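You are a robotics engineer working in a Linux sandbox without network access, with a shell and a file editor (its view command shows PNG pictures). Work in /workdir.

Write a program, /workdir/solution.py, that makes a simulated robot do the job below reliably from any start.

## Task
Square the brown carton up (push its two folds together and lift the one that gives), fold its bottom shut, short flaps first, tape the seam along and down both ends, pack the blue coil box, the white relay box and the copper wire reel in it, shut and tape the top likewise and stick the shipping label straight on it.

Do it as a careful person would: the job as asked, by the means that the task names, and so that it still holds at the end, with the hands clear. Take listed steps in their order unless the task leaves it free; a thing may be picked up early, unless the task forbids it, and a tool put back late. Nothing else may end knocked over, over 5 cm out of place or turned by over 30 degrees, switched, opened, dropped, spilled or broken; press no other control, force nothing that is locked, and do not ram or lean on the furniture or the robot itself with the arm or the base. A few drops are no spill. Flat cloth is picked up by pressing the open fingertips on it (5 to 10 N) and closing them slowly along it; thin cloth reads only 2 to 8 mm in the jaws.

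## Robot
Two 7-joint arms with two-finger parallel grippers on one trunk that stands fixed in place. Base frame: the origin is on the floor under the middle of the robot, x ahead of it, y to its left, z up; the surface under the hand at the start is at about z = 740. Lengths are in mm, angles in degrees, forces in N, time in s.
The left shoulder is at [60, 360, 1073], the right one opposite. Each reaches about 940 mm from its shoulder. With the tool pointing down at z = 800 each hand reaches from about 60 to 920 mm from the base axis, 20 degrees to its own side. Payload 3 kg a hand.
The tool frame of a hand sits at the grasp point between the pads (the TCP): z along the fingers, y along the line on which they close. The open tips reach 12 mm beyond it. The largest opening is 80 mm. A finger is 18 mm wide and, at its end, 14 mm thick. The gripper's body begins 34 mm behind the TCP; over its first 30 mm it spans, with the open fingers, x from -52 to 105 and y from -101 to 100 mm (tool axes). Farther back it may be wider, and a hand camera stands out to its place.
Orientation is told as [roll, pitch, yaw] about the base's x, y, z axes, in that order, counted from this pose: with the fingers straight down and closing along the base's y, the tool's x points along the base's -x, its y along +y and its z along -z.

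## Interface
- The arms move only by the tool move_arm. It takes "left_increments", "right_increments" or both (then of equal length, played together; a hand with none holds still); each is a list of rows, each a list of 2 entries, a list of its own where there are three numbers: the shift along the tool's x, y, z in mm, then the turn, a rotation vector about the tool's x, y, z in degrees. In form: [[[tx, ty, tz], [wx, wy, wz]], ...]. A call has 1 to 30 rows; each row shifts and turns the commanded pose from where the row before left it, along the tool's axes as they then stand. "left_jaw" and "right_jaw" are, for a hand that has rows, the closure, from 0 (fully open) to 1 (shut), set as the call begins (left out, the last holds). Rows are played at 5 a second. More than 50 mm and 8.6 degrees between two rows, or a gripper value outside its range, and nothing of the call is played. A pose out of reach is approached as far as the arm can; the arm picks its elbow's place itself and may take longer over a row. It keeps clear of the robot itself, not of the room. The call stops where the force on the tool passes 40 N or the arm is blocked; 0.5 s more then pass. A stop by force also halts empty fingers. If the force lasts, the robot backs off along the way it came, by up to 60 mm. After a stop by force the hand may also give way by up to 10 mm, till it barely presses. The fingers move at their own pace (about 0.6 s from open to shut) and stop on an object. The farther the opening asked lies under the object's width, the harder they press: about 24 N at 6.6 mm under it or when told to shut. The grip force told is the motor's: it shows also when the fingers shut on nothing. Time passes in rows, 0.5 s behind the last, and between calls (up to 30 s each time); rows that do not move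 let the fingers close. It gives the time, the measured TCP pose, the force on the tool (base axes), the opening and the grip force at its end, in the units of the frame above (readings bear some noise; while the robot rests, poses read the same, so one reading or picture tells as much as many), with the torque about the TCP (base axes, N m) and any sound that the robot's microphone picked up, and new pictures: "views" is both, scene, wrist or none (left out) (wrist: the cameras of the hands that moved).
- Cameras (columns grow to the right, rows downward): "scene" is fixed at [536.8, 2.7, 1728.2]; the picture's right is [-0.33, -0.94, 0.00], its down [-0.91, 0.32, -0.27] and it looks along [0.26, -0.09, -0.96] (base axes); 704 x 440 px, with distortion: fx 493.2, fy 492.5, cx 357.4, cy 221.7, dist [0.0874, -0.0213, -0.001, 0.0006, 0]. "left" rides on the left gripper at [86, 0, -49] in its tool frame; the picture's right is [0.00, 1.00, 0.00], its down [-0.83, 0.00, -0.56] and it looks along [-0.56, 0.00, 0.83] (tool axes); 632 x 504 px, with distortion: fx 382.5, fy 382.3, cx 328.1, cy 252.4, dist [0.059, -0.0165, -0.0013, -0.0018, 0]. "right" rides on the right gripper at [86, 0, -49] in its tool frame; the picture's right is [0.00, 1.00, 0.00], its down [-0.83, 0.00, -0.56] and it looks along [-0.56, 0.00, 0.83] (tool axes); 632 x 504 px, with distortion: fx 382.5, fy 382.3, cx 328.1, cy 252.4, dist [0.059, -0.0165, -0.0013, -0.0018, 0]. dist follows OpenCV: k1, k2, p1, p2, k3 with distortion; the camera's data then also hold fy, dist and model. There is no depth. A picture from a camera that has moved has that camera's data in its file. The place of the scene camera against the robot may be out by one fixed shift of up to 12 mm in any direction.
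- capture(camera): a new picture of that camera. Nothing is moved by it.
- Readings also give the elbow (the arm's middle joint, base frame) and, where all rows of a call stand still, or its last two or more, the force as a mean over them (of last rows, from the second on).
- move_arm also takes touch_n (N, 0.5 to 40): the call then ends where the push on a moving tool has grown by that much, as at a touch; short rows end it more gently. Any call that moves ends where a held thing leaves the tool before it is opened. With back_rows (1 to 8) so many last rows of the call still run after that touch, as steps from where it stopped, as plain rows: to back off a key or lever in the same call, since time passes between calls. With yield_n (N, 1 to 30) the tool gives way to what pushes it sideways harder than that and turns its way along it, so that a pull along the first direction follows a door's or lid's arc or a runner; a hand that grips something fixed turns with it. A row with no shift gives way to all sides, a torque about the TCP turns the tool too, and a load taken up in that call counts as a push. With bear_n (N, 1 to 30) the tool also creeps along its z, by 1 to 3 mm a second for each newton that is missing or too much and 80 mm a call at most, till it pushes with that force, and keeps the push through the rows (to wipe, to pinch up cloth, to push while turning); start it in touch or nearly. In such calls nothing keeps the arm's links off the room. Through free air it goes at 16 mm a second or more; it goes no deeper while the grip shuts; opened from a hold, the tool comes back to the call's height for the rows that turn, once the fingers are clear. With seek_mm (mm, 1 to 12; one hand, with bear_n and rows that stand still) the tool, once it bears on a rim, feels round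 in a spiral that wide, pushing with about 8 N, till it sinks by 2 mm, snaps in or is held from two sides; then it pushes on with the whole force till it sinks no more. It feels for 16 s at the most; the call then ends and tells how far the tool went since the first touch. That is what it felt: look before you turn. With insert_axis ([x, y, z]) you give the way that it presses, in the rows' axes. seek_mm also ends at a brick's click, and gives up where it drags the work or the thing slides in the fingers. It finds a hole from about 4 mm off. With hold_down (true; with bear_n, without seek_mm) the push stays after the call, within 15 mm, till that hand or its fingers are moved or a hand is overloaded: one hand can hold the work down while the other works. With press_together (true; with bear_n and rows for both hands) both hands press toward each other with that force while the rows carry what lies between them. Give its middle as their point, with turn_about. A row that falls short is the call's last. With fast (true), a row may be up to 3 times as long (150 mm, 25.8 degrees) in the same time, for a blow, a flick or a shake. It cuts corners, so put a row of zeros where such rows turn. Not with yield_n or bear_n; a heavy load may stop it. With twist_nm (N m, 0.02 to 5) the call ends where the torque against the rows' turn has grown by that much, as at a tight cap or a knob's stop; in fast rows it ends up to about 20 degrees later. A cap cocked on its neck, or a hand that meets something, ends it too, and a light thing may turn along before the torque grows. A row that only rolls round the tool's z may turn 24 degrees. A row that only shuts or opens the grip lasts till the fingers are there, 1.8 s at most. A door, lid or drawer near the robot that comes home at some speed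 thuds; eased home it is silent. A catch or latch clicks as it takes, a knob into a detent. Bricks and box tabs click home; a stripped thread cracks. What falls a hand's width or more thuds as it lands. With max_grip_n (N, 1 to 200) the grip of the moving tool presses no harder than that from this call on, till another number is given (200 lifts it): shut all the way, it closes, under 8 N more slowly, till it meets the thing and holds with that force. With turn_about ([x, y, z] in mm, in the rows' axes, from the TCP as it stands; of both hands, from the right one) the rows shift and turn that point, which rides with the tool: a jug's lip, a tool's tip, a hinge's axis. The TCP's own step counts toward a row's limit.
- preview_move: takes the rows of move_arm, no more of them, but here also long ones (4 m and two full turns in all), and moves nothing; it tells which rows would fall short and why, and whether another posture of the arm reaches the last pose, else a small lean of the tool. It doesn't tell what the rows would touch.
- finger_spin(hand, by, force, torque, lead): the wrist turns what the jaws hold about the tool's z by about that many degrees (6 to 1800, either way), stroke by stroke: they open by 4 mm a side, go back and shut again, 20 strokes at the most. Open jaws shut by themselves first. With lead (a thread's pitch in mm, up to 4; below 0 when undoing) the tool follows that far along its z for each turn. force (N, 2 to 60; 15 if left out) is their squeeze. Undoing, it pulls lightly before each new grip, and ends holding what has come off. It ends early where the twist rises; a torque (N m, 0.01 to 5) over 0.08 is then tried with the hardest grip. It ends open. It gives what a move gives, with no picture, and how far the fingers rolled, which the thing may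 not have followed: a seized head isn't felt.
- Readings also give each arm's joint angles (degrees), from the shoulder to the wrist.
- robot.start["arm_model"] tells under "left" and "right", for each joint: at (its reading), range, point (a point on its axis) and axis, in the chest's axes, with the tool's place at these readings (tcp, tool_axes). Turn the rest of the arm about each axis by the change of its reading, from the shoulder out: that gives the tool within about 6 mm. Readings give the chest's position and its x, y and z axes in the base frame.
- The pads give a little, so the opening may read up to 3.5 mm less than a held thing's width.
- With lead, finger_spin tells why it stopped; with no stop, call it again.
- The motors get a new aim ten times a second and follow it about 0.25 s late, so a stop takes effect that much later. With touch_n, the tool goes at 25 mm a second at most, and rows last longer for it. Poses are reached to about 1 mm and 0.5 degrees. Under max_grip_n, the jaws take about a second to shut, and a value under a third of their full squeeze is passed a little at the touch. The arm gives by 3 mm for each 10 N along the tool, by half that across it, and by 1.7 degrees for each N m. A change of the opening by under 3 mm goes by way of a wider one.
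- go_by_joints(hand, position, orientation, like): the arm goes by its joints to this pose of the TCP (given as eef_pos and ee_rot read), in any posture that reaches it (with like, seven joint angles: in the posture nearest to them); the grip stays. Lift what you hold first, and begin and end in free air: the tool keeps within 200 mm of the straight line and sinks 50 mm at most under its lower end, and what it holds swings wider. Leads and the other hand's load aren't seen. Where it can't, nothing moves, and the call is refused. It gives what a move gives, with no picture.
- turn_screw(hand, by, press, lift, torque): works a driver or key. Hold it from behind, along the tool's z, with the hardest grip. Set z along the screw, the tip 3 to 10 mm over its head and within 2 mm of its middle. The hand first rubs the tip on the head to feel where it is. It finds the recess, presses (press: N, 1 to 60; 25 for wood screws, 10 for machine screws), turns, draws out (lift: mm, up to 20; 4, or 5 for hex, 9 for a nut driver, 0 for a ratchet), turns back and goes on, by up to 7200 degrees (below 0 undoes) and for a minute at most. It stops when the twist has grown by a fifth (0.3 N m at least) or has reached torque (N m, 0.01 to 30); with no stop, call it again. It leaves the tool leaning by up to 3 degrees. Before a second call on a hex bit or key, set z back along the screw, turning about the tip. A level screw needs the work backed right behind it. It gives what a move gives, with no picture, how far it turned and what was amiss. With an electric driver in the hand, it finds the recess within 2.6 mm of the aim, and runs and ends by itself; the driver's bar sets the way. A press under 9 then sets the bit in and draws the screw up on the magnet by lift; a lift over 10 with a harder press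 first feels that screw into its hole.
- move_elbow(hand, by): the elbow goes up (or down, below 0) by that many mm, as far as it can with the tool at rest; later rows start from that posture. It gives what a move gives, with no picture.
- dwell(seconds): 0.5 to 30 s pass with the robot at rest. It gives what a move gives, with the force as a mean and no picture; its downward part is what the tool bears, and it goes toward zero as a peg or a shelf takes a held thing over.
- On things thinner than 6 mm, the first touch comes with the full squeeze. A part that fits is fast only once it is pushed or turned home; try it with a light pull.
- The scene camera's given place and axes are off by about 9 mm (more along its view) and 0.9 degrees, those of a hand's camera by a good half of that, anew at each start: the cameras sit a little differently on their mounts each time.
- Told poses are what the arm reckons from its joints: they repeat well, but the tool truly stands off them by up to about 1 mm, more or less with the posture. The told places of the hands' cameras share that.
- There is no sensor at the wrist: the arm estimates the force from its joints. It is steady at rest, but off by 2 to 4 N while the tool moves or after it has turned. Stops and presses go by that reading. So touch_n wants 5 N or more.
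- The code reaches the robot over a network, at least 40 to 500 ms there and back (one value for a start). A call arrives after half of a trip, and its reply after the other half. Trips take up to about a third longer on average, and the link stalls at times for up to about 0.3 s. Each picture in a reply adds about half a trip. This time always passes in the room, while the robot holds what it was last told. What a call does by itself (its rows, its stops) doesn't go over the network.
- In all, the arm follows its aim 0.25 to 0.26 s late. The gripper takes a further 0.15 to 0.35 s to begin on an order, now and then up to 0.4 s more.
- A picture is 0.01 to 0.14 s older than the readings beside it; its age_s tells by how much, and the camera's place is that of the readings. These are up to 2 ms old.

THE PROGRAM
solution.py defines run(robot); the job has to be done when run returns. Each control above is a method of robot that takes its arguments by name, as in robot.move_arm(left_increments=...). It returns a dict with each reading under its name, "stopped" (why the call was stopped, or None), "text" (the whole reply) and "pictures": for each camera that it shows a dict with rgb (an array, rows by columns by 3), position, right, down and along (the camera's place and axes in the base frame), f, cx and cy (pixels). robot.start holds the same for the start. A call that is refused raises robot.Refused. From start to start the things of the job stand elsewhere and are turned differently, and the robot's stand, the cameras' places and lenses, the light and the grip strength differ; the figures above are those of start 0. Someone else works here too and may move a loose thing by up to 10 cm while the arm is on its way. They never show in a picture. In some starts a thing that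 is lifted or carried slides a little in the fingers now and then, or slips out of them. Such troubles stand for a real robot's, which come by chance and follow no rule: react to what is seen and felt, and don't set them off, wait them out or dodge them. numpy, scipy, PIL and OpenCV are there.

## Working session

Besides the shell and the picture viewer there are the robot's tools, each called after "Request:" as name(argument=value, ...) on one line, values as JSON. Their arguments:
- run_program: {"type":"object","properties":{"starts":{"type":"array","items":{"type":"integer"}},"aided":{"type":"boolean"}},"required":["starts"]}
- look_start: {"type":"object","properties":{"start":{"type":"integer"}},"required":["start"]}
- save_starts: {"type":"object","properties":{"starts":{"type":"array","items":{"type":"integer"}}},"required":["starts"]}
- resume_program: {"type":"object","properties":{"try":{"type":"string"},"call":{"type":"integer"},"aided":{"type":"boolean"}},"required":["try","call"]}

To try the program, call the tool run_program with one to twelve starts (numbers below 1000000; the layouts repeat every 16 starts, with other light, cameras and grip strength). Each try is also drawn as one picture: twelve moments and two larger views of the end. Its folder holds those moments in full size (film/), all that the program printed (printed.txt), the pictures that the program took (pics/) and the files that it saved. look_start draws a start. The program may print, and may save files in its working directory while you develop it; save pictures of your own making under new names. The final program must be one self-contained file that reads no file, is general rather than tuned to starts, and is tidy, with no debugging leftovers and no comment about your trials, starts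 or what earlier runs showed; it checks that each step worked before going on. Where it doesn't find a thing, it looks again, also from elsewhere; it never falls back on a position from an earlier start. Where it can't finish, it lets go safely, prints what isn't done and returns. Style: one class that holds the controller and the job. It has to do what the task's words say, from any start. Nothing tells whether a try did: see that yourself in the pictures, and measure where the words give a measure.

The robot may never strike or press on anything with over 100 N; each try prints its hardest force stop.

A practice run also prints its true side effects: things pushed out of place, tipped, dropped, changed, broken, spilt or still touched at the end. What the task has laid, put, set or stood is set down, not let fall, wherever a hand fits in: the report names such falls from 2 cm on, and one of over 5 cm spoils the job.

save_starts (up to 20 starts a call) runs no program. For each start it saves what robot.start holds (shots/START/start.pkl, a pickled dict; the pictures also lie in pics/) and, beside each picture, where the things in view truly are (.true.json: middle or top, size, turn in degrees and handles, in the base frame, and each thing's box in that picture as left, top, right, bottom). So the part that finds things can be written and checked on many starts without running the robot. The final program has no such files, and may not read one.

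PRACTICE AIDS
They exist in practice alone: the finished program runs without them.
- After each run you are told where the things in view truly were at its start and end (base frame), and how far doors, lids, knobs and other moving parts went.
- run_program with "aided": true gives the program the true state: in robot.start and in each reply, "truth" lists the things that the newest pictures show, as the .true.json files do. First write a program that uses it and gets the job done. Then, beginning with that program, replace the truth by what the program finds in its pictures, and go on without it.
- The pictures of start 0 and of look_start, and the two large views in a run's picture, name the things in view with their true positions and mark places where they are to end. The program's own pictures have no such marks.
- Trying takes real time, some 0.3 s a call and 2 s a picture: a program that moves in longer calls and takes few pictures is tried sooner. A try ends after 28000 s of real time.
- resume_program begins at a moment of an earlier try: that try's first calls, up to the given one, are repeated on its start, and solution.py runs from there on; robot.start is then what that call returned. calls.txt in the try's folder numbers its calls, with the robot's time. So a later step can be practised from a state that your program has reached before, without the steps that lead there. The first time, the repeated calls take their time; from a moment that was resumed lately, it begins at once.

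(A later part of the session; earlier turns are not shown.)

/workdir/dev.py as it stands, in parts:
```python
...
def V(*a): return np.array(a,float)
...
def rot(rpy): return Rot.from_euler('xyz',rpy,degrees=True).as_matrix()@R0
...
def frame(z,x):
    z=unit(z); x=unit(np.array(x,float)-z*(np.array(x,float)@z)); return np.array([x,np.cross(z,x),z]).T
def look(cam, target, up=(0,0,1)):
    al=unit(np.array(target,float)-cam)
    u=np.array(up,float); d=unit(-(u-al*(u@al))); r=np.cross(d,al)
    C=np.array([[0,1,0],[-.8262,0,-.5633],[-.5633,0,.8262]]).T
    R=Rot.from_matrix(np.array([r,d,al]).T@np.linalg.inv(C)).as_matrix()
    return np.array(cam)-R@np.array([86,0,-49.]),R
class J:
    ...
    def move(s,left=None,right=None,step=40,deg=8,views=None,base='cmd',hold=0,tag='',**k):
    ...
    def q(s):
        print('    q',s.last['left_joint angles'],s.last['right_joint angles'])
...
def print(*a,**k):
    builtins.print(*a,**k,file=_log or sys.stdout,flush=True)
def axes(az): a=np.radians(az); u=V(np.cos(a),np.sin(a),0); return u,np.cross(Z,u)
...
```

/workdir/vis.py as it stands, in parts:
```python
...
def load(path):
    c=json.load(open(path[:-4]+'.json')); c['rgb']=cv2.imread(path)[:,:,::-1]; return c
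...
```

View /workdir/pics/a.png

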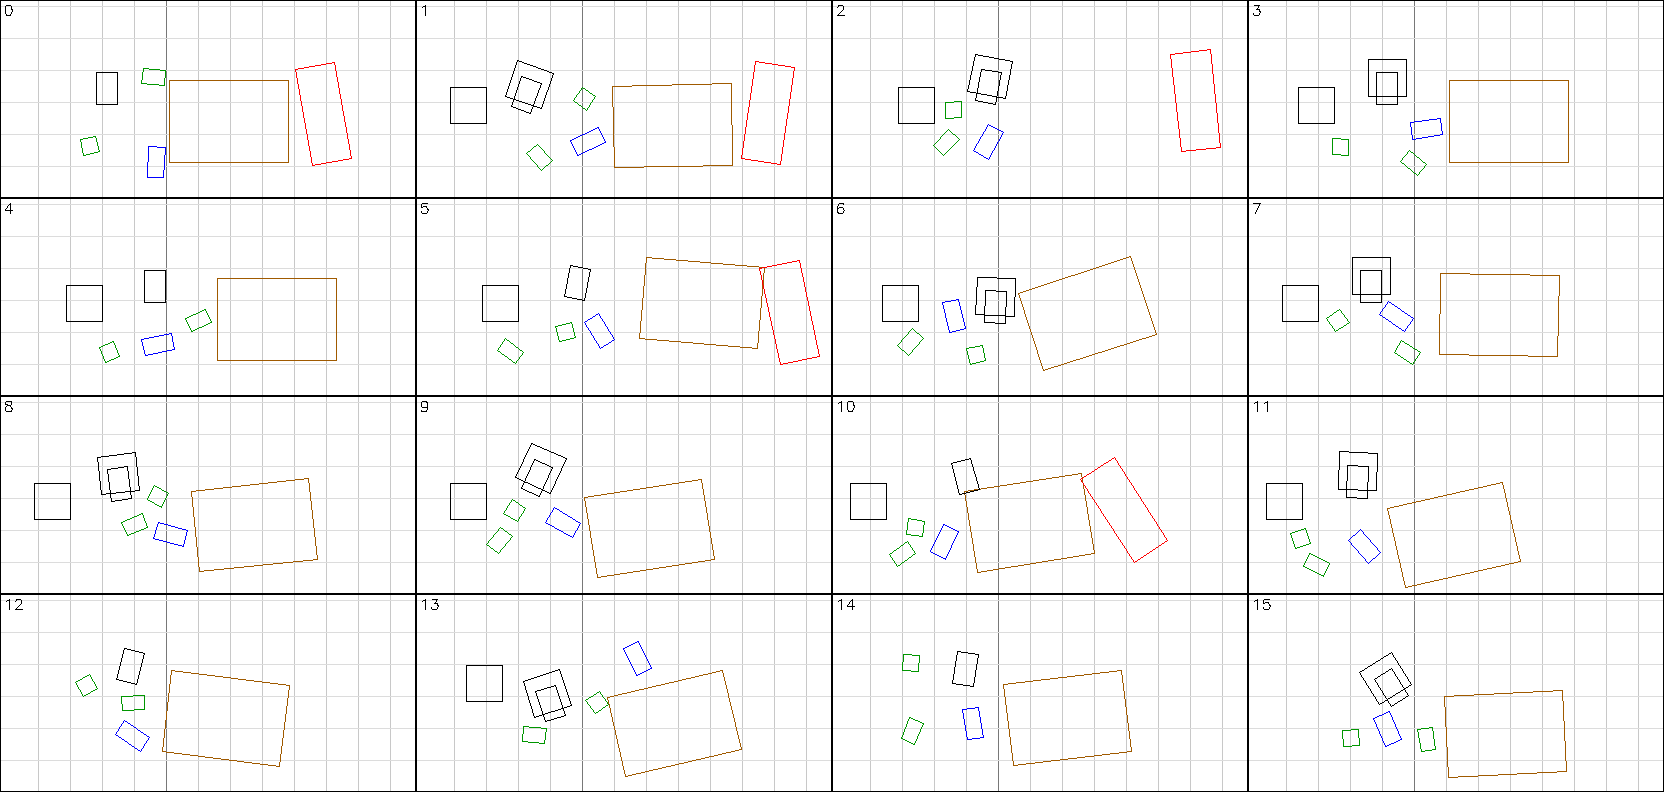

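View /workdir/pics/b.png

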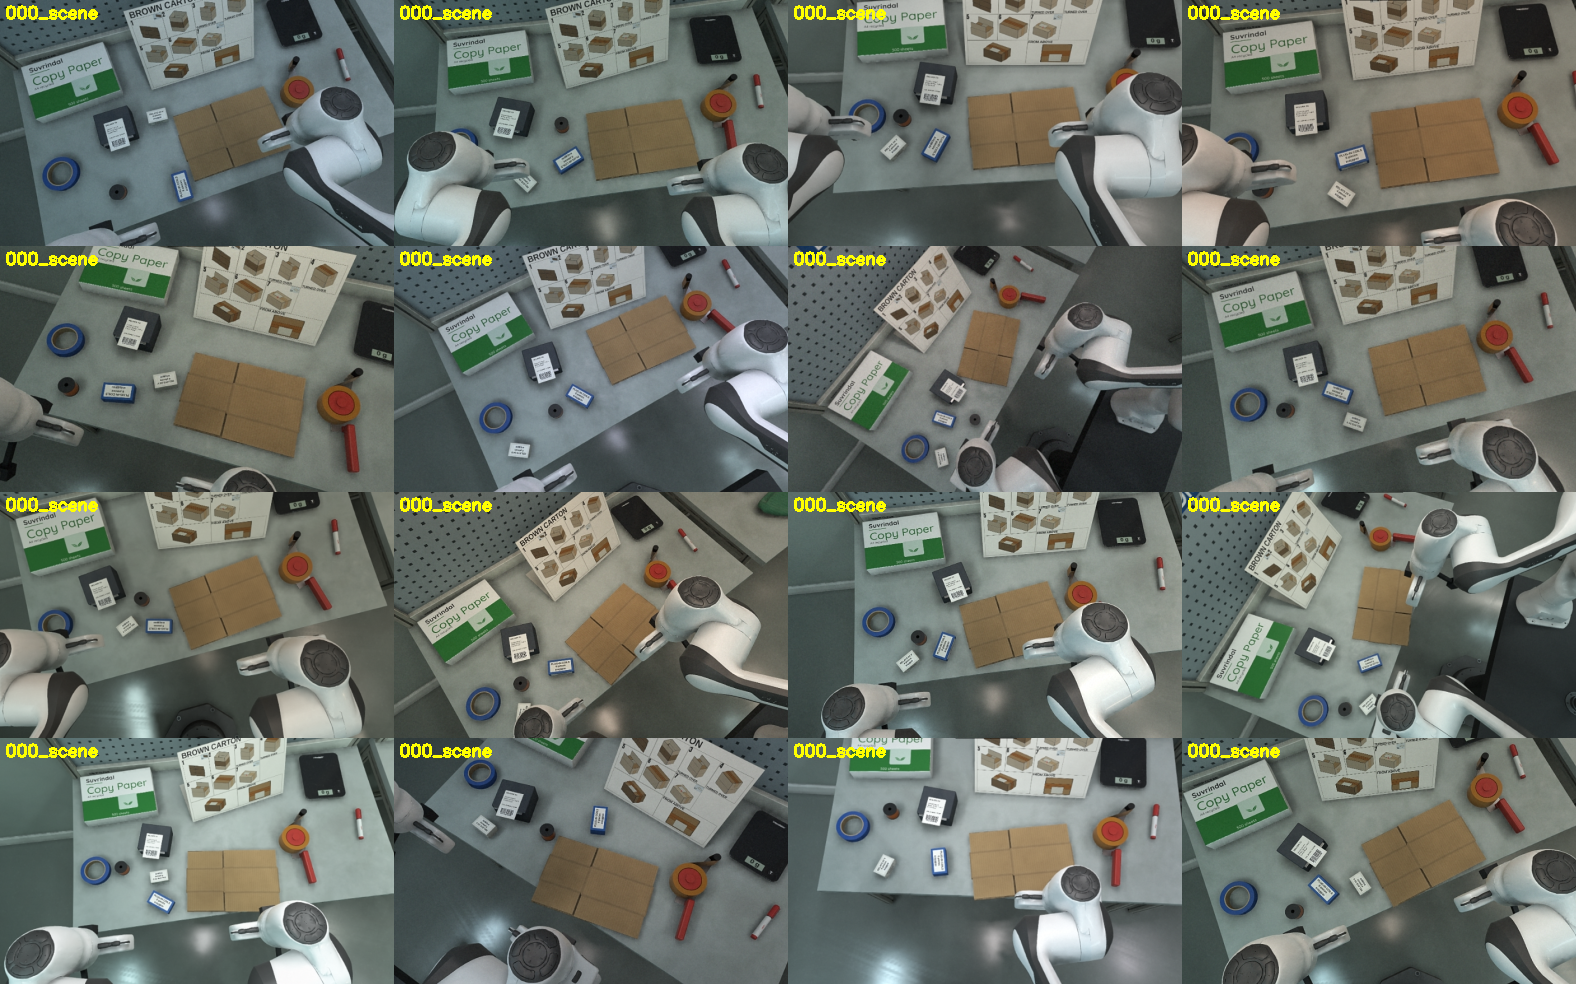

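Request:
save_starts(starts=[16,17,18,19,20,21,22,23,24,25,26,27,28,29,30,31,38,54,70,86])

```text
shots/16: start.pkl, pics/000_scene.true.json, pics/000_right.true.json, pics/000_left.true.json
shots/17: start.pkl, pics/000_scene.true.json, pics/000_right.true.json, pics/000_left.true.json
shots/18: start.pkl, pics/000_scene.true.json, pics/000_right.true.json, pics/000_left.true.json
shots/19: start.pkl, pics/000_scene.true.json, pics/000_right.true.json, pics/000_left.true.json
shots/20: start.pkl, pics/000_scene.true.json, pics/000_right.true.json, pics/000_left.true.json
shots/21: start.pkl, pics/000_scene.true.json, pics/000_right.true.json, pics/000_left.true.json
shots/22: start.pkl, pics/000_scene.true.json, pics/000_right.true.json, pics/000_left.true.json
shots/23: start.pkl, pics/000_scene.true.json, pics/000_right.true.json, pics/000_left.true.json
shots/24: start.pkl, pics/000_scene.true.json, pics/000_right.true.json, pics/000_left.true.json
shots/25: start.pkl, pics/000_scene.true.json, pics/000_right.true.json, pics/000_left.true.json
shots/26: start.pkl, pics/000_scene.true.json, pics/000_right.true.json, pics/000_left.true.json
shots/27: start.pkl, pics/000_scene.true.json, pics/000_right.true.json, pics/000_left.true.json
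shots/28: start.pkl, pics/000_scene.true.json, pics/000_right.true.json, pics/000_left.true.json
shots/29: start.pkl, pics/000_scene.true.json, pics/000_right.true.json, pics/000_left.true.json
shots/30: start.pkl, pics/000_scene.true.json, pics/000_right.true.json, pics/000_left.true.json
shots/31: start.pkl, pics/000_scene.true.json, pics/000_right.true.json, pics/000_left.true.json
shots/38: start.pkl, pics/000_scene.true.json, pics/000_right.true.json, pics/000_left.true.json
shots/54: start.pkl, pics/000_scene.true.json, pics/000_right.true.json, pics/000_left.true.json
shots/70: start.pkl, pics/000_scene.true.json, pics/000_right.true.json, pics/000_left.true.json
shots/86: start.pkl, pics/000_scene.true.json, pics/000_right.true.json, pics/000_left.true.json
```

```bash
cd /workdir; python3 - <<'E'
import json,glob,os,pickle,numpy as np
np.set_printoptions(precision=2,suppress=True,linewidth=200)
for s in sorted(map(int,os.listdir('shots')),key=lambda s:(s%16,s)):
    d={}
    for f in glob.glob(f'shots/{s}/pics/*.true.json'):
        for t in json.load(open(f))['things']: d[t['name']]=t
    c=json.load(open(glob.glob(f'shots/{s}/pics/*scene.json')[0]))
    st=pickle.load(open(f'shots/{s}/start.pkl','rb'))
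    g=lambda n:(tuple(int(v) for v in d[n]['centre']),int(d[n]['yaw'])) if n in d else None
    print(s,np.round(c['position']),np.array(c['along']),round(c['f']),g('brown carton'),g('blue coil box'),g('shipping label'),np.round(st['left_eef_pos']),np.round(st['right_eef_pos']))
E
```

```text
0 [ 537.    3. 1728.] [ 0.26 -0.09 -0.96] 493 ((740, -120, 742), -90) ((613, 32, 758), -2) ((843, 185, 815), -90) [ 520.  194. 1078.] [ 623. -296.  976.]
16 [ 513. -218. 1708.] [ 0.28  0.13 -0.95] 578 ((740, -120, 742), -90) ((613, 32, 758), -2) ((843, 185, 815), -90) [601. 208. 989.] [ 563. -255.  999.]
1 [ 457.  -75. 1714.] [ 0.33 -0.04 -0.94] 497 ((726, -207, 742), -89) ((679, -17, 758), 115) ((823, 175, 815), -109) [606. 163. 992.] [ 518. -366.  975.]
17 [ 568. -202. 1741.] [ 0.18  0.02 -0.98] 503 ((726, -207, 742), -89) ((679, -17, 758), 115) ((823, 175, 815), -109) [ 561.  215. 1045.] [ 523. -282. 1054.]
2 [ 441. -111. 1737.] [ 0.28 -0.02 -0.96] 552 None ((677, 31, 758), 150) ((849, 32, 815), -101) [657. 240. 987.] [ 595. -358. 1055.]
18 [ 548.  101. 1719.] [ 0.16 -0.3  -0.94] 448 ((723, -187, 742), -88) ((677, 31, 758), 150) ((849, 32, 815), -101) [ 484.  182. 1008.] [ 609. -291. 1084.]
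3 [ 460.  -92. 1741.] [ 0.34 -0.05 -0.94] 578 ((740, -220, 742), -90) ((718, -38, 758), -81) ((843, 85, 815), -90) [ 610.  154. 1052.] [ 452. -272. 1025.]
19 [ 432. -356. 2070.] [ 0.24  0.14 -0.96] 578 ((740, -220, 742), -90) ((718, -38, 758), -81) ((843, 85, 815), -90) [ 539.   97. 1001.] [ 464. -314. 1034.]
4 [ 411. -279. 1719.] [ 0.36  0.1  -0.93] 578 ((740, -270, 742), -90) ((662, 25, 758), 101) ((843, 35, 815), -90) [479.  73. 997.] [ 442. -347. 1006.]
20 [ 535. -244. 1758.] [ 0.22  0.05 -0.97] 564 ((740, -270, 742), -90) ((662, 25, 758), 101) ((843, 35, 815), -90) [ 480.   68. 1021.] [ 528. -334. 1013.]
5 [ 531.  -37. 1762.] [ 0.22 -0.13 -0.97] 475 ((799, -300, 742), -95) ((705, -53, 758), -149) ((854, 15, 815), -101) [ 504.  146. 1071.] [ 545. -379. 1022.]
21 [ 581.   67. 1757.] [ 0.13 -0.23 -0.97] 405 ((799, -300, 742), -95) ((705, -53, 758), -149) ((854, 15, 815), -101) [ 480.   67. 1037.] [ 574. -336. 1018.]
6 [ 572.   75. 1774.] [ 0.12 -0.22 -0.97] 382 ((735, -206, 742), -72) ((752, 138, 758), -167) ((779, 9, 815), -92) [ 556.  149. 1036.] [ 508. -247. 1053.]
22 [ 590.    8. 1787.] [ 0.17 -0.17 -0.97] 401 ((735, -206, 742), -72) ((752, 138, 758), -167) ((779, 9, 815), -92) [572. 235. 981.] [ 518. -334. 1055.]
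38 [ 610. -341. 1758.] [ 0.17  0.13 -0.98] 572 ((735, -206, 742), -72) ((752, 138, 758), -167) ((779, 9, 815), -92) [ 596.  195. 1005.] [ 570. -316. 1007.]
54 [ 558.   12. 1781.] [ 0.25 -0.13 -0.96] 473 ((735, -206, 742), -72) ((752, 138, 758), -167) ((779, 9, 815), -92) [ 551.  121. 1008.] [ 610. -284.  981.]
70 [ 610. -366. 1750.] [ 0.16  0.14 -0.98] 541 ((735, -206, 742), -72) ((752, 138, 758), -167) ((779, 9, 815), -92) [650. 139. 985.] [ 563. -352. 1046.]
86 [ 580. -264. 1773.] [ 0.17  0.08 -0.98] 534 ((735, -206, 742), -72) ((752, 138, 758), -167) ((779, 9, 815), -92) [ 512.  163. 1073.] [ 567. -240. 1030.]
7 [ 586.  -50. 1745.] [ 0.2  -0.05 -0.98] 503 ((755, -190, 742), -91) ((750, 56, 758), 56) ((843, 135, 815), -90) [531. 224. 984.] [ 517. -218. 1040.]
23 [ 404. -886. 1740.] [ 0.33  0.54 -0.77] 578 ((755, -190, 742), -91) ((750, 56, 758), 56) ((843, 135, 815), -90) [615. 152. 998.] [ 474. -301. 1039.]
8 [ 573. -148. 1735.] [ 0.13 -0.04 -0.99] 459 ((708, -200, 742), -84) ((688, -14, 758), 74) ((845, 146, 815), -83) [655. 198. 990.] [ 503. -321. 1038.]
24 [ 561.  -24. 1720.] [ 0.21 -0.07 -0.97] 462 ((708, -200, 742), -84) ((688, -14, 758), 74) ((845, 146, 815), -83) [ 649.  168. 1046.] [ 572. -294. 1062.]
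9 [ 477.   92. 1796.] [ 0.3  -0.23 -0.92] 485 ((694, -136, 742), -81) ((724, 60, 758), -120) ((864, 142, 815), -114) [543. 178. 981.] [ 538. -197. 1078.]
25 [ 546. -392. 1767.] [ 0.24  0.2  -0.95] 547 ((694, -136, 742), -81) ((724, 60, 758), -120) ((864, 142, 815), -114) [ 560.  228. 1020.] [ 507. -250. 1002.]
10 [ 456.   28. 1781.] [ 0.29 -0.04 -0.96] 497 ((712, -24, 742), -81) ((664, 168, 758), -26) ((869, 104, 815), -75) [481. 279. 984.] [ 557. -166. 1066.]
26 [ 552.   63. 1801.] [ 0.21 -0.07 -0.98] 448 ((712, -24, 742), -81) ((664, 168, 758), -26) ((869, 104, 815), -75) [ 515.  283. 1004.] [ 537. -106. 1037.]
11 [ 551.  273. 1797.] [ 0.12 -0.31 -0.94] 419 ((669, -51, 742), -77) ((650, 156, 758), 42) ((852, 178, 815), -92) [514. 272. 985.] [ 565. -108. 1080.]
27 [ 454.   30. 1809.] [ 0.25 -0.01 -0.97] 467 ((669, -51, 742), -77) ((650, 156, 758), 42) ((852, 178, 815), -92) [581. 316. 990.] [ 546. -195. 1081.]
12 [ 521.  -25. 1795.] [ 0.28 -0.03 -0.96] 472 ((740, -111, 742), -97) ((676, 106, 758), -125) ((893, 112, 815), -105) [ 535.  234. 1073.] [ 524. -204. 1061.]
28 [ 755. -672. 1597.] [ 0.15  0.53 -0.83] 578 ((740, -111, 742), -97) ((676, 106, 758), -125) ((893, 112, 815), -105) [529. 203. 998.] [ 550. -265. 1083.]
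13 [ 493. -426. 1726.] [ 0.29  0.18 -0.94] 530 ((699, -214, 742), -77) ((918, -172, 758), 26) ((778, 100, 815), -72) [536. 122. 976.] [ 463. -349. 1009.]
29 [ 522.  -33. 1770.] [ 0.29 -0.15 -0.95] 468 ((699, -214, 742), -77) ((918, -172, 758), 26) ((778, 100, 815), -72) [ 557.  145. 1060.] [ 552. -398. 1058.]
14 [ 413. -107. 1893.] [ 0.28  0.01 -0.96] 578 ((723, -142, 742), -83) ((715, 79, 758), -171) ((886, 103, 815), -99) [457. 728. 982.] [ 534. -271. 1023.]
30 [ 589. -227. 1771.] [ 0.2   0.09 -0.98] 578 ((723, -142, 742), -83) ((715, 79, 758), -171) ((886, 103, 815), -99) [ 554.  238. 1009.] [ 578. -189. 1015.]
15 [ 521.  -68. 1732.] [ 0.19 -0.08 -0.98] 497 ((678, -210, 742), -87) ((698, 84, 758), -157) ((827, 72, 815), -58) [ 528.  117. 1047.] [ 482. -333. 1009.]
31 [ 617.   76. 1724.] [ 0.08 -0.27 -0.96] 559 ((678, -210, 742), -87) ((698, 84, 758), -157) ((827, 72, 815), -58) [637. 164. 993.] [ 562. -302. 1045.]
```

```bash
cd /workdir
cat > solution.py <<'E'
import sys; sys.path.insert(0,'/workdir')
from dev import *
from dev import print
def run(robot):
    j=J(robot); D=rot([0,0,0])
    j.move(left=(V(330,560,1000),D),right=(V(330,-560,1000),D),views='scene',hold=1); j.q(); print(j.last['left_elbow'],j.last['right_elbow'])
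    T=dict(j.truth); c=T['brown carton']; az=c['yaw']+90; u,w=axes(az); A=V(*c['centre'][:2],740.4); C=A-w*75
    def view(P,psi,tilt,d):
        e,_=axes(psi); t=np.radians(tilt); return look(P+d*(Z*np.cos(t)-e*np.sin(t)),P,up=-e)
    def hover(n,k=0):
        t=T[n]; a=(t['yaw']+k+110)%180-110; return V(*t['centre'])+Z*130,rot([0,0,a])
    j.move(right=view(C,0,8,370),left=hover('white relay box'),views='wrist',hold=1); j.q()
    j.move(right=view(C,70,34,400),left=hover('copper wire reel'),views='wrist',hold=1); j.q()
    j.move(right=view(C,-35,34,400),left=(V(500,400,1000),D),views='wrist',hold=1); j.q()
    g=T['red tape gun']; f,_=axes(g['yaw']); P=V(*g['handles'][0])+f*57
    j.move(right=(P+Z*190,frame(-Z,-f)),left=view(C,-60,34,420),views='wrist',hold=1); j.q()
    t=T['shipping label']; d,_=axes(t['yaw']-90); L=V(*t['centre'])
    j.move(left=view(L,t['yaw']+90,30,220),views='wrist',hold=1); j.q()
    if T['blue coil box']['centre'][0]<850: j.move(left=[(V(650,150,1000),D),hover('blue coil box')],views='wrist',hold=1); j.q()
    j.move(left=(V(330,560,1000),D))
    R=rot([0,0,az]); j.move(right=[(C+Z*200,R),(C+Z*40,R)],right_jaw=0)
    j.move(right=(C+Z*17,R),step=8,hold=3)
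    R1=rot([0,0,az+10]); C1=C+V(-40,-10,0)
    j.move(right=(C1+Z*17,R1),step=12,deg=3,hold=2)
    j.move(right=(C1+Z*150,R1),views='both'); c=j.truth['brown carton']; u,w=axes(c['yaw']+90)
    print('drag err',V(*c['centre'][:2],740.4)-w*75-C1,c['yaw']+90-az-10)
E
```

```text
(no output)
```

Request:
run_program(starts=[5,6,23,28,13,10], aided=true)

```text
start 5: the program ran to its end; ended at 35 s after 12 calls; force stops 0; side effects: none; picture: runs/048_start5/film.png
truly, at the start (base frame, mm): brown carton middle [799.0, -300.0, 742.0], turned -95.0 degrees; blue coil box middle [705.0, -53.0, 758.0], turned -149.0 degrees; brown carton inside top [755.0, -296.0, 818.0], turned -95.0 degrees; white relay box middle [641.0, 225.0, 757.0], turned 54.0 degrees; copper wire reel middle [701.0, 53.0, 760.0], turned -165.0 degrees; shipping label middle [854.0, 15.0, 815.0], turned -101.0 degrees; brown carton back bottom flap middle [698.0, -442.0, 751.0], turned to 0.0 degrees (shut 90.0, open 0.0); brown carton right bottom flap middle [699.0, -477.0, 744.0], turned to -0.0 degrees (shut 90.0, open 0.0); brown carton front bottom flap middle [711.0, -292.0, 742.0], turned to 0.0 degrees (shut 90.0, open 0.0); brown carton left bottom flap middle [718.0, -258.0, 748.0], turned to 0.0 degrees (shut 90.0, open 0.0); brown carton back wall middle [786.0, -450.0, 751.0], turned to 178.0 degrees (shut 90.0, open 0.0); brown carton left wall middle [803.0, -265.0, 748.0], turned to 2.0 degrees (shut 90.0, open 0.0); brown carton back top flap middle [875.0, -457.0, 751.0], turned to 0.0 degrees (shut 90.0, open 0.0); red tape gun middle [762.0, -648.0, 769.0], turned 12.0 degrees; masking tape middle [790.0, 255.0, 752.0], turned -90.0 degrees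; brown carton front top flap middle [888.0, -308.0, 742.0], turned to 0.0 degrees (shut 90.0, open 0.0)
truly, at the end (base frame, mm): brown carton middle [750.0, -309.0, 742.0], turned -86.0 degrees; blue coil box middle [705.0, -53.0, 758.0], turned -149.0 degrees; brown carton inside top [705.0, -312.0, 818.0], turned -86.0 degrees; white relay box middle [641.0, 225.0, 757.0], turned 54.0 degrees; copper wire reel middle [701.0, 53.0, 760.0], turned -165.0 degrees; shipping label middle [854.0, 15.0, 815.0], turned -101.0 degrees; brown carton back wall middle [760.0, -458.0, 751.0], turned to 178.0 degrees (shut 90.0, open 0.0); brown carton left wall middle [747.0, -274.0, 748.0], turned to 2.0 degrees (shut 90.0, open 0.0); brown carton back bottom flap middle [671.0, -464.0, 751.0], turned to 0.0 degrees (shut 90.0, open 0.0); brown carton back top flap middle [848.0, -452.0, 751.0], turned to 0.0 degrees (shut 90.0, open 0.0); brown carton front bottom flap middle [661.0, -315.0, 742.0], turned to 0.1 degrees (shut 90.0, open 0.0); brown carton front top flap middle [838.0, -303.0, 742.0], turned to 0.1 degrees (shut 90.0, open 0.0); brown carton left bottom flap middle [663.0, -279.0, 748.0], turned to 0.0 degrees (shut 90.0, open 0.0); brown carton left top flap middle [832.0, -268.0, 748.0], turned to 0.0 degrees (shut 90.0, open 0.0); red tape gun middle [762.0, -648.0, 769.0], turned 12.0 degrees; leaflet middle [1070.0, -305.0, 873.0], turned -99.0 degrees
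truly, parts that move: brown carton back bottom flap turns from 90 (shut) to 0 (open) degrees: 0 at the start, 0 to 0 on the way, 0 at the end; brown carton right bottom flap turns from 90 (shut) to 0 (open) degrees: -0 at the start, -0 to -0 on the way, -0 at the end; brown carton front bottom flap turns from 90 (shut) to 0 (open) degrees: 0 at the start, 0 to 0.1 on the way, 0.1 at the end; brown carton left bottom flap turns from 90 (shut) to 0 (open) degrees: 0 at the start, 0 to 0 on the way, 0 at the end; brown carton back wall turns from 90 (shut) to 0 (open) degrees: 178 at the start, 178 to 178 on the way, 178 at the end; brown carton left wall turns from 90 (shut) to 0 (open) degrees: 2 at the start, 2 to 2 on the way, 2 at the end; brown carton back top flap turns from 90 (shut) to 0 (open) degrees: 0 at the start, 0 to 0 on the way, 0 at the end; brown carton front top flap turns from 90 (shut) to 0 (open) degrees: 0 at the start, 0 to 0.1 on the way, 0.1 at the end

start 6: the program crashed; ended at 16 s after 4 calls; force stops 0; side effects: none; picture: runs/048_start6/film.png
truly, at the start (base frame, mm): brown carton middle [735.0, -206.0, 742.0], turned -72.0 degrees; blue coil box middle [752.0, 138.0, 758.0], turned -167.0 degrees; brown carton inside top [693.0, -220.0, 818.0], turned -72.0 degrees; white relay box middle [670.0, 275.0, 757.0], turned -43.0 degrees; copper wire reel middle [630.0, 69.0, 760.0], turned 102.0 degrees; shipping label middle [779.0, 9.0, 815.0], turned -92.0 degrees; brown carton left bottom flap middle [643.0, -199.0, 748.0], turned to 0.0 degrees (shut 90.0, open 0.0); brown carton front bottom flap middle [651.0, -234.0, 742.0], turned to 0.0 degrees (shut 90.0, open 0.0); brown carton back bottom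 flap middle [698.0, -376.0, 751.0], turned to 0.0 degrees (shut 90.0, open 0.0); brown carton left wall middle [724.0, -172.0, 748.0], turned to 2.0 degrees (shut 90.0, open 0.0); label feeder middle [812.0, 8.0, 777.0], turned -92.0 degrees; masking tape middle [790.0, 305.0, 752.0], turned -90.0 degrees; brown carton back wall middle [782.0, -348.0, 751.0], turned to 178.0 degrees (shut 90.0, open 0.0); brown carton left top flap middle [805.0, -146.0, 748.0], turned to 0.0 degrees (shut 90.0, open 0.0); brown carton front top flap middle [819.0, -178.0, 742.0], turned to 0.0 degrees (shut 90.0, open 0.0)
truly, at the end (base frame, mm): brown carton middle [735.0, -206.0, 742.0], turned -72.0 degrees; blue coil box middle [752.0, 138.0, 758.0], turned -167.0 degrees; brown carton inside top [693.0, -220.0, 818.0], turned -72.0 degrees; white relay box middle [670.0, 275.0, 757.0], turned -43.0 degrees; copper wire reel middle [630.0, 69.0, 760.0], turned 102.0 degrees; shipping label middle [779.0, 9.0, 815.0], turned -92.0 degrees; brown carton left bottom flap middle [643.0, -199.0, 748.0], turned to 0.0 degrees (shut 90.0, open 0.0); brown carton front bottom flap middle [651.0, -234.0, 742.0], turned to 0.0 degrees (shut 90.0, open 0.0); brown carton left wall middle [724.0, -172.0, 748.0], turned to 2.0 degrees (shut 90.0, open 0.0); brown carton left top flap middle [805.0, -146.0, 748.0], turned to 0.0 degrees (shut 90.0, open 0.0); brown carton back bottom flap middle [698.0, -376.0, 751.0], turned to 0.0 degrees (shut 90.0, open 0.0); brown carton front top flap middle [819.0, -178.0, 742.0], turned to 0.0 degrees (shut 90.0, open 0.0); brown carton back wall middle [782.0, -348.0, 751.0], turned to 178.0 degrees (shut 90.0, open 0.0); label feeder middle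 [812.0, 8.0, 777.0], turned -92.0 degrees; brown carton back top flap middle [866.0, -320.0, 751.0], turned to 0.0 degrees (shut 90.0, open 0.0); masking tape middle [790.0, 305.0, 752.0], turned -90.0 degrees
truly, parts that move: brown carton left bottom flap turns from 90 (shut) to 0 (open) degrees: 0 at the start, 0 to 0 on the way, 0 at the end; brown carton front bottom flap turns from 90 (shut) to 0 (open) degrees: 0 at the start, 0 to 0 on the way, 0 at the end; brown carton back bottom flap turns from 90 (shut) to 0 (open) degrees: 0 at the start, 0 to 0 on the way, 0 at the end; brown carton left wall turns from 90 (shut) to 0 (open) degrees: 2 at the start, 2 to 2 on the way, 2 at the end; brown carton back wall turns from 90 (shut) to 0 (open) degrees: 178 at the start, 178 to 178 on the way, 178 at the end; brown carton left top flap turns from 90 (shut) to 0 (open) degrees: 0 at the start, 0 to 0 on the way, 0 at the end; brown carton front top flap turns from 90 (shut) to 0 (open) degrees: 0 at the start, 0 to 0 on the way, 0 at the end; brown carton back top flap turns from 90 (shut) to 0 (open) degrees: 0 at the start, 0 to 0 on the way, 0 at the end
Traceback (most recent call last):
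  File "solution.py", line 15, in run
    g=T['red tape gun']; f,_=axes(g['yaw']); P=V(*g['handles'][0])+f*57
      ~^^^^^^^^^^^^^^^^
KeyError: 'red tape gun'

start 23: the program crashed; ended at 17 s after 4 calls; force stops 0; side effects: none; picture: runs/048_start23/film.png
truly, at the start (base frame, mm): brown carton middle [755.0, -190.0, 742.0], turned -91.0 degrees; blue coil box middle [750.0, 56.0, 758.0], turned 56.0 degrees; brown carton inside top [711.0, -189.0, 818.0], turned -91.0 degrees; white relay box middle [638.0, 22.0, 757.0], turned 57.0 degrees; copper wire reel middle [737.0, 239.0, 760.0], turned -55.0 degrees; shipping label middle [843.0, 135.0, 815.0], turned -90.0 degrees; label feeder middle [876.0, 135.0, 777.0], turned -90.0 degrees; brown carton back bottom flap middle [665.0, -338.0, 751.0], turned to 0.0 degrees (shut 90.0, open 0.0); brown carton right bottom flap middle [668.0, -373.0, 744.0], turned to -0.0 degrees (shut 90.0, open 0.0); masking tape middle [790.0, 355.0, 752.0], turned -90.0 degrees; brown carton front bottom flap middle [667.0, -188.0, 742.0], turned to 0.0 degrees (shut 90.0, open 0.0); brown carton left bottom flap middle [671.0, -153.0, 748.0], turned to 0.0 degrees (shut 90.0, open 0.0); brown carton back wall middle [753.0, -340.0, 751.0], turned to 178.0 degrees (shut 90.0, open 0.0); brown carton right wall middle [753.0, -375.0, 744.0], turned to 2.0 degrees (shut 90.0, open 0.0); brown carton left wall middle [756.0, -155.0, 748.0], turned to 2.0 degrees (shut 90.0, open 0.0)
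truly, at the end (base frame, mm): brown carton middle [755.0, -190.0, 742.0], turned -91.0 degrees; blue coil box middle [750.0, 56.0, 758.0], turned 56.0 degrees; brown carton inside top [711.0, -189.0, 818.0], turned -91.0 degrees; white relay box middle [638.0, 22.0, 757.0], turned 57.0 degrees; copper wire reel middle [737.0, 239.0, 760.0], turned -55.0 degrees; shipping label middle [843.0, 135.0, 815.0], turned -90.0 degrees; brown carton left bottom flap middle [671.0, -153.0, 748.0], turned to 0.0 degrees (shut 90.0, open 0.0); brown carton front bottom flap middle [667.0, -188.0, 742.0], turned to 0.0 degrees (shut 90.0, open 0.0); brown carton left wall middle [756.0, -155.0, 748.0], turned to 2.0 degrees (shut 90.0, open 0.0); brown carton back bottom flap middle [665.0, -338.0, 751.0], turned to 0.0 degrees (shut 90.0, open 0.0); brown carton back wall middle [753.0, -340.0, 751.0], turned to 178.0 degrees (shut 90.0, open 0.0); brown carton right bottom flap middle [668.0, -373.0, 744.0], turned to -0.0 degrees (shut 90.0, open 0.0); brown carton left top flap middle [841.0, -156.0, 748.0], turned to 0.0 degrees (shut 90.0, open 0.0); brown carton front top flap middle [844.0, -191.0, 742.0], turned to 0.0 degrees (shut 90.0, open 0.0); brown carton right wall middle [753.0, -375.0, 744.0], turned to 2.0 degrees (shut 90.0, open 0.0); brown carton back top flap middle [842.0, -341.0, 751.0], turned to 0.0 degrees (shut 90.0, open 0.0)
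truly, parts that move: brown carton back bottom flap turns from 90 (shut) to 0 (open) degrees: 0 at the start, 0 to 0 on the way, 0 at the end; brown carton right bottom flap turns from 90 (shut) to 0 (open) degrees: -0 at the start, -0 to -0 on the way, -0 at the end; brown carton front bottom flap turns from 90 (shut) to 0 (open) degrees: 0 at the start, 0 to 0 on the way, 0 at the end; brown carton left bottom flap turns from 90 (shut) to 0 (open) degrees: 0 at the start, 0 to 0 on the way, 0 at the end; brown carton back wall turns from 90 (shut) to 0 (open) degrees: 178 at the start, 178 to 178 on the way, 178 at the end; brown carton right wall turns from 90 (shut) to 0 (open) degrees: 2 at the start, 2 to 2 on the way, 2 at the end; brown carton left wall turns from 90 (shut) to 0 (open) degrees: 2 at the start, 2 to 2 on the way, 2 at the end; brown carton back top flap turns from 90 (shut) to 0 (open) degrees: 0 at the start, 0 to 0 on the way, 0 at the end
Traceback (most recent call last):
  File "solution.py", line 15, in run
    g=T['red tape gun']; f,_=axes(g['yaw']); P=V(*g['handles'][0])+f*57
      ~^^^^^^^^^^^^^^^^
KeyError: 'red tape gun'

start 28: the program crashed; ended at 15 s after 4 calls; force stops 0; side effects: none; picture: runs/048_start28/film.png
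truly, at the start (base frame, mm): brown carton middle [740.0, -111.0, 742.0], turned -97.0 degrees; blue coil box middle [676.0, 106.0, 758.0], turned -125.0 degrees; brown carton inside top [696.0, -106.0, 818.0], turned -97.0 degrees; white relay box middle [779.0, 104.0, 757.0], turned 92.0 degrees; copper wire reel middle [835.0, 250.0, 760.0], turned -150.0 degrees; shipping label middle [893.0, 112.0, 815.0], turned -105.0 degrees; brown carton back bottom flap middle [633.0, -249.0, 751.0], turned to 0.0 degrees (shut 90.0, open 0.0); brown carton right bottom flap middle [632.0, -284.0, 744.0], turned to -0.0 degrees (shut 90.0, open 0.0); brown carton back wall middle [721.0, -260.0, 751.0], turned to 178.0 degrees (shut 90.0, open 0.0); brown carton right wall middle [716.0, -295.0, 744.0], turned to 2.0 degrees (shut 90.0, open 0.0); brown carton left bottom flap middle [660.0, -66.0, 748.0], turned to 0.0 degrees (shut 90.0, open 0.0); brown carton front bottom flap middle [652.0, -100.0, 742.0], turned to 0.0 degrees (shut 90.0, open 0.0); brown carton back top flap middle [809.0, -271.0, 751.0], turned to 0.0 degrees (shut 90.0, open 0.0); brown carton right top flap middle [801.0, -306.0, 744.0], turned to -0.0 degrees (shut 90.0, open 0.0); masking tape middle [840.0, 355.0, 752.0], turned -90.0 degrees; brown carton left wall middle [744.0, -76.0, 748.0], turned to 2.0 degrees (shut 90.0, open 0.0)
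truly, at the end (base frame, mm): brown carton middle [740.0, -111.0, 742.0], turned -97.0 degrees; blue coil box middle [676.0, 106.0, 758.0], turned -125.0 degrees; brown carton inside top [696.0, -106.0, 818.0], turned -97.0 degrees; white relay box middle [779.0, 104.0, 757.0], turned 92.0 degrees; copper wire reel middle [835.0, 250.0, 760.0], turned -150.0 degrees; shipping label middle [893.0, 112.0, 815.0], turned -105.0 degrees; brown carton left bottom flap middle [660.0, -66.0, 748.0], turned to 0.0 degrees (shut 90.0, open 0.0); brown carton front bottom flap middle [652.0, -100.0, 742.0], turned to 0.0 degrees (shut 90.0, open 0.0); brown carton left wall middle [744.0, -76.0, 748.0], turned to 2.0 degrees (shut 90.0, open 0.0); brown carton back bottom flap middle [633.0, -249.0, 751.0], turned to 0.0 degrees (shut 90.0, open 0.0); brown carton back wall middle [721.0, -260.0, 751.0], turned to 178.0 degrees (shut 90.0, open 0.0); brown carton right bottom flap middle [632.0, -284.0, 744.0], turned to -0.0 degrees (shut 90.0, open 0.0); brown carton left top flap middle [828.0, -87.0, 748.0], turned to 0.0 degrees (shut 90.0, open 0.0); brown carton right wall middle [716.0, -295.0, 744.0], turned to 2.0 degrees (shut 90.0, open 0.0); brown carton front top flap middle [828.0, -122.0, 742.0], turned to 0.0 degrees (shut 90.0, open 0.0); brown carton back top flap middle [809.0, -271.0, 751.0], turned to 0.0 degrees (shut 90.0, open 0.0)
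truly, parts that move: brown carton back bottom flap turns from 90 (shut) to 0 (open) degrees: 0 at the start, 0 to 0 on the way, 0 at the end; brown carton right bottom flap turns from 90 (shut) to 0 (open) degrees: -0 at the start, -0 to -0 on the way, -0 at the end; brown carton back wall turns from 90 (shut) to 0 (open) degrees: 178 at the start, 178 to 178 on the way, 178 at the end; brown carton right wall turns from 90 (shut) to 0 (open) degrees: 2 at the start, 2 to 2 on the way, 2 at the end; brown carton left bottom flap turns from 90 (shut) to 0 (open) degrees: 0 at the start, 0 to 0 on the way, 0 at the end; brown carton front bottom flap turns from 90 (shut) to 0 (open) degrees: 0 at the start, 0 to 0 on the way, 0 at the end; brown carton back top flap turns from 90 (shut) to 0 (open) degrees: 0 at the start, 0 to 0 on the way, 0 at the end; brown carton right top flap turns from 90 (shut) to 0 (open) degrees: -0 at the start, -0 to -0 on the way, -0 at the end
Traceback (most recent call last):
  File "solution.py", line 15, in run
    g=T['red tape gun']; f,_=axes(g['yaw']); P=V(*g['handles'][0])+f*57
      ~^^^^^^^^^^^^^^^^
KeyError: 'red tape gun'

start 13: the program crashed; ended at 14 s after 4 calls; force stops 0; side effects: none; picture: runs/048_start13/film.png
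truly, at the start (base frame, mm): brown carton middle [699.0, -214.0, 742.0], turned -77.0 degrees; blue coil box middle [918.0, -172.0, 758.0], turned 26.0 degrees; brown carton inside top [656.0, -225.0, 818.0], turned -77.0 degrees; white relay box middle [679.0, 150.0, 757.0], turned 85.0 degrees; copper wire reel middle [780.0, -46.0, 760.0], turned -55.0 degrees; shipping label middle [778.0, 100.0, 815.0], turned -72.0 degrees; brown carton back bottom flap middle [647.0, -381.0, 751.0], turned to 0.0 degrees (shut 90.0, open 0.0); brown carton front bottom flap middle [613.0, -235.0, 742.0], turned to 0.0 degrees (shut 90.0, open 0.0); brown carton left bottom flap middle [608.0, -200.0, 748.0], turned to 0.0 degrees (shut 90.0, open 0.0); brown carton right bottom flap middle [659.0, -414.0, 744.0], turned to -0.0 degrees (shut 90.0, open 0.0); label feeder middle [809.0, 110.0, 777.0], turned -72.0 degrees; brown carton back wall middle [734.0, -360.0, 751.0], turned to 178.0 degrees (shut 90.0, open 0.0); brown carton left wall middle [691.0, -180.0, 748.0], turned to 2.0 degrees (shut 90.0, open 0.0); masking tape middle [840.0, 305.0, 752.0], turned -90.0 degrees; brown carton left top flap middle [773.0, -160.0, 748.0], turned to 0.0 degrees (shut 90.0, open 0.0); brown carton back top flap middle [820.0, -339.0, 751.0], turned to 0.0 degrees (shut 90.0, open 0.0)
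truly, at the end (base frame, mm): brown carton middle [699.0, -214.0, 742.0], turned -77.0 degrees; blue coil box middle [918.0, -172.0, 758.0], turned 26.0 degrees; brown carton inside top [656.0, -225.0, 818.0], turned -77.0 degrees; white relay box middle [679.0, 150.0, 757.0], turned 85.0 degrees; copper wire reel middle [780.0, -46.0, 760.0], turned -55.0 degrees; shipping label middle [778.0, 100.0, 815.0], turned -72.0 degrees; brown carton left bottom flap middle [608.0, -200.0, 748.0], turned to 0.0 degrees (shut 90.0, open 0.0); brown carton front bottom flap middle [613.0, -235.0, 742.0], turned to 0.0 degrees (shut 90.0, open 0.0); brown carton left wall middle [691.0, -180.0, 748.0], turned to 2.0 degrees (shut 90.0, open 0.0); brown carton back bottom flap middle [647.0, -381.0, 751.0], turned to 0.0 degrees (shut 90.0, open 0.0); brown carton left top flap middle [773.0, -160.0, 748.0], turned to 0.0 degrees (shut 90.0, open 0.0); brown carton front top flap middle [785.0, -194.0, 742.0], turned to 0.0 degrees (shut 90.0, open 0.0); brown carton back wall middle [734.0, -360.0, 751.0], turned to 178.0 degrees (shut 90.0, open 0.0); brown carton back top flap middle [820.0, -339.0, 751.0], turned to 0.0 degrees (shut 90.0, open 0.0); masking tape middle [840.0, 305.0, 752.0], turned -90.0 degrees
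truly, parts that move: brown carton back bottom flap turns from 90 (shut) to 0 (open) degrees: 0 at the start, 0 to 0 on the way, 0 at the end; brown carton front bottom flap turns from 90 (shut) to 0 (open) degrees: 0 at the start, 0 to 0 on the way, 0 at the end; brown carton left bottom flap turns from 90 (shut) to 0 (open) degrees: 0 at the start, 0 to 0 on the way, 0 at the end; brown carton right bottom flap turns from 90 (shut) to 0 (open) degrees: -0 at the start, -0 to -0 on the way, -0 at the end; brown carton back wall turns from 90 (shut) to 0 (open) degrees: 178 at the start, 178 to 178 on the way, 178 at the end; brown carton left wall turns from 90 (shut) to 0 (open) degrees: 2 at the start, 2 to 2 on the way, 2 at the end; brown carton left top flap turns from 90 (shut) to 0 (open) degrees: 0 at the start, 0 to 0 on the way, 0 at the end; brown carton back top flap turns from 90 (shut) to 0 (open) degrees: 0 at the start, 0 to 0 on the way, 0 at the end
Traceback (most recent call last):
  File "solution.py", line 15, in run
    g=T['red tape gun']; f,_=axes(g['yaw']); P=V(*g['handles'][0])+f*57
      ~^^^^^^^^^^^^^^^^
KeyError: 'red tape gun'

start 10: the program ran to its end; ended at 40 s after 12 calls; force stops 0; side effects: none; picture: runs/048_start10/film.png
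truly, at the start (base frame, mm): brown carton middle [712.0, -24.0, 742.0], turned -81.0 degrees; blue coil box middle [664.0, 168.0, 758.0], turned -26.0 degrees; brown carton inside top [668.0, -31.0, 818.0], turned -81.0 degrees; white relay box middle [626.0, 300.0, 757.0], turned -56.0 degrees; copper wire reel middle [708.0, 259.0, 760.0], turned -98.0 degrees; shipping label middle [869.0, 104.0, 815.0], turned -75.0 degrees; brown carton back bottom flap middle [647.0, -185.0, 751.0], turned to 0.0 degrees (shut 90.0, open 0.0); brown carton front bottom flap middle [624.0, -37.0, 742.0], turned to 0.0 degrees (shut 90.0, open 0.0); brown carton back wall middle [735.0, -172.0, 751.0], turned to 178.0 degrees (shut 90.0, open 0.0); brown carton left bottom flap middle [623.0, -2.0, 748.0], turned to 0.0 degrees (shut 90.0, open 0.0); brown carton left wall middle [707.0, 11.0, 748.0], turned to 2.0 degrees (shut 90.0, open 0.0); masking tape middle [790.0, 405.0, 752.0], turned -90.0 degrees; brown carton back top flap middle [823.0, -158.0, 751.0], turned to 0.0 degrees (shut 90.0, open 0.0); red tape gun middle [764.0, -393.0, 769.0], turned 33.0 degrees; brown carton front top flap middle [800.0, -10.0, 742.0], turned to 0.0 degrees (shut 90.0, open 0.0); brown carton left top flap middle [791.0, 24.0, 748.0], turned to 0.0 degrees (shut 90.0, open 0.0)
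truly, at the end (base frame, mm): brown carton middle [661.0, -37.0, 742.0], turned -71.0 degrees; blue coil box middle [664.0, 168.0, 758.0], turned -26.0 degrees; brown carton inside top [619.0, -51.0, 818.0], turned -71.0 degrees; white relay box middle [626.0, 300.0, 757.0], turned -56.0 degrees; copper wire reel middle [708.0, 259.0, 760.0], turned -98.0 degrees; shipping label middle [869.0, 104.0, 815.0], turned -75.0 degrees; brown carton back wall middle [709.0, -179.0, 751.0], turned to 178.0 degrees (shut 90.0, open 0.0); brown carton left wall middle [650.0, -3.0, 748.0], turned to 2.0 degrees (shut 90.0, open 0.0); brown carton back bottom flap middle [624.0, -207.0, 751.0], turned to 0.0 degrees (shut 90.0, open 0.0); brown carton back top flap middle [793.0, -151.0, 751.0], turned to 0.0 degrees (shut 90.0, open 0.0); brown carton front bottom flap middle [577.0, -65.0, 742.0], turned to 0.1 degrees (shut 90.0, open 0.0); brown carton front top flap middle [745.0, -9.0, 742.0], turned to 0.1 degrees (shut 90.0, open 0.0); brown carton left bottom flap middle [569.0, -30.0, 748.0], turned to 0.0 degrees (shut 90.0, open 0.0); brown carton left top flap middle [730.0, 24.0, 748.0], turned to 0.0 degrees (shut 90.0, open 0.0); red tape gun middle [764.0, -393.0, 769.0], turned 33.0 degrees; label feeder middle [901.0, 113.0, 777.0], turned -75.0 degrees
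truly, parts that move: brown carton back bottom flap turns from 90 (shut) to 0 (open) degrees: 0 at the start, 0 to 0 on the way, 0 at the end; brown carton front bottom flap turns from 90 (shut) to 0 (open) degrees: 0 at the start, 0 to 0.1 on the way, 0.1 at the end; brown carton back wall turns from 90 (shut) to 0 (open) degrees: 178 at the start, 178 to 178 on the way, 178 at the end; brown carton left bottom flap turns from 90 (shut) to 0 (open) degrees: 0 at the start, 0 to 0 on the way, 0 at the end; brown carton left wall turns from 90 (shut) to 0 (open) degrees: 2 at the start, 2 to 2 on the way, 2 at the end; brown carton back top flap turns from 90 (shut) to 0 (open) degrees: 0 at the start, 0 to 0 on the way, 0 at the end; brown carton front top flap turns from 90 (shut) to 0 (open) degrees: 0 at the start, 0 to 0.1 on the way, 0.1 at the end; brown carton left top flap turns from 90 (shut) to 0 (open) degrees: 0 at the start, 0 to 0 on the way, 0 at the end
```

```bash
cd /workdir; ls -d runs/047*; cut -c1-200 runs/047_start5/log.txt; grep -h -e 'drag err' -e reach -e stopped runs/047*/log.txt | cut -c1-200; ls runs/047_start5/pics; ls -l --time-style=full-iso runs/047*/log.txt
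```

```text
ls: cannot access 'runs/047*': No such file or directory
cut: runs/047_start5/log.txt: No such file or directory
grep: runs/047*/log.txt: No such file or directory
ls: cannot access 'runs/047_start5/pics': No such file or directory
ls: cannot access 'runs/047*/log.txt': No such file or directory
```

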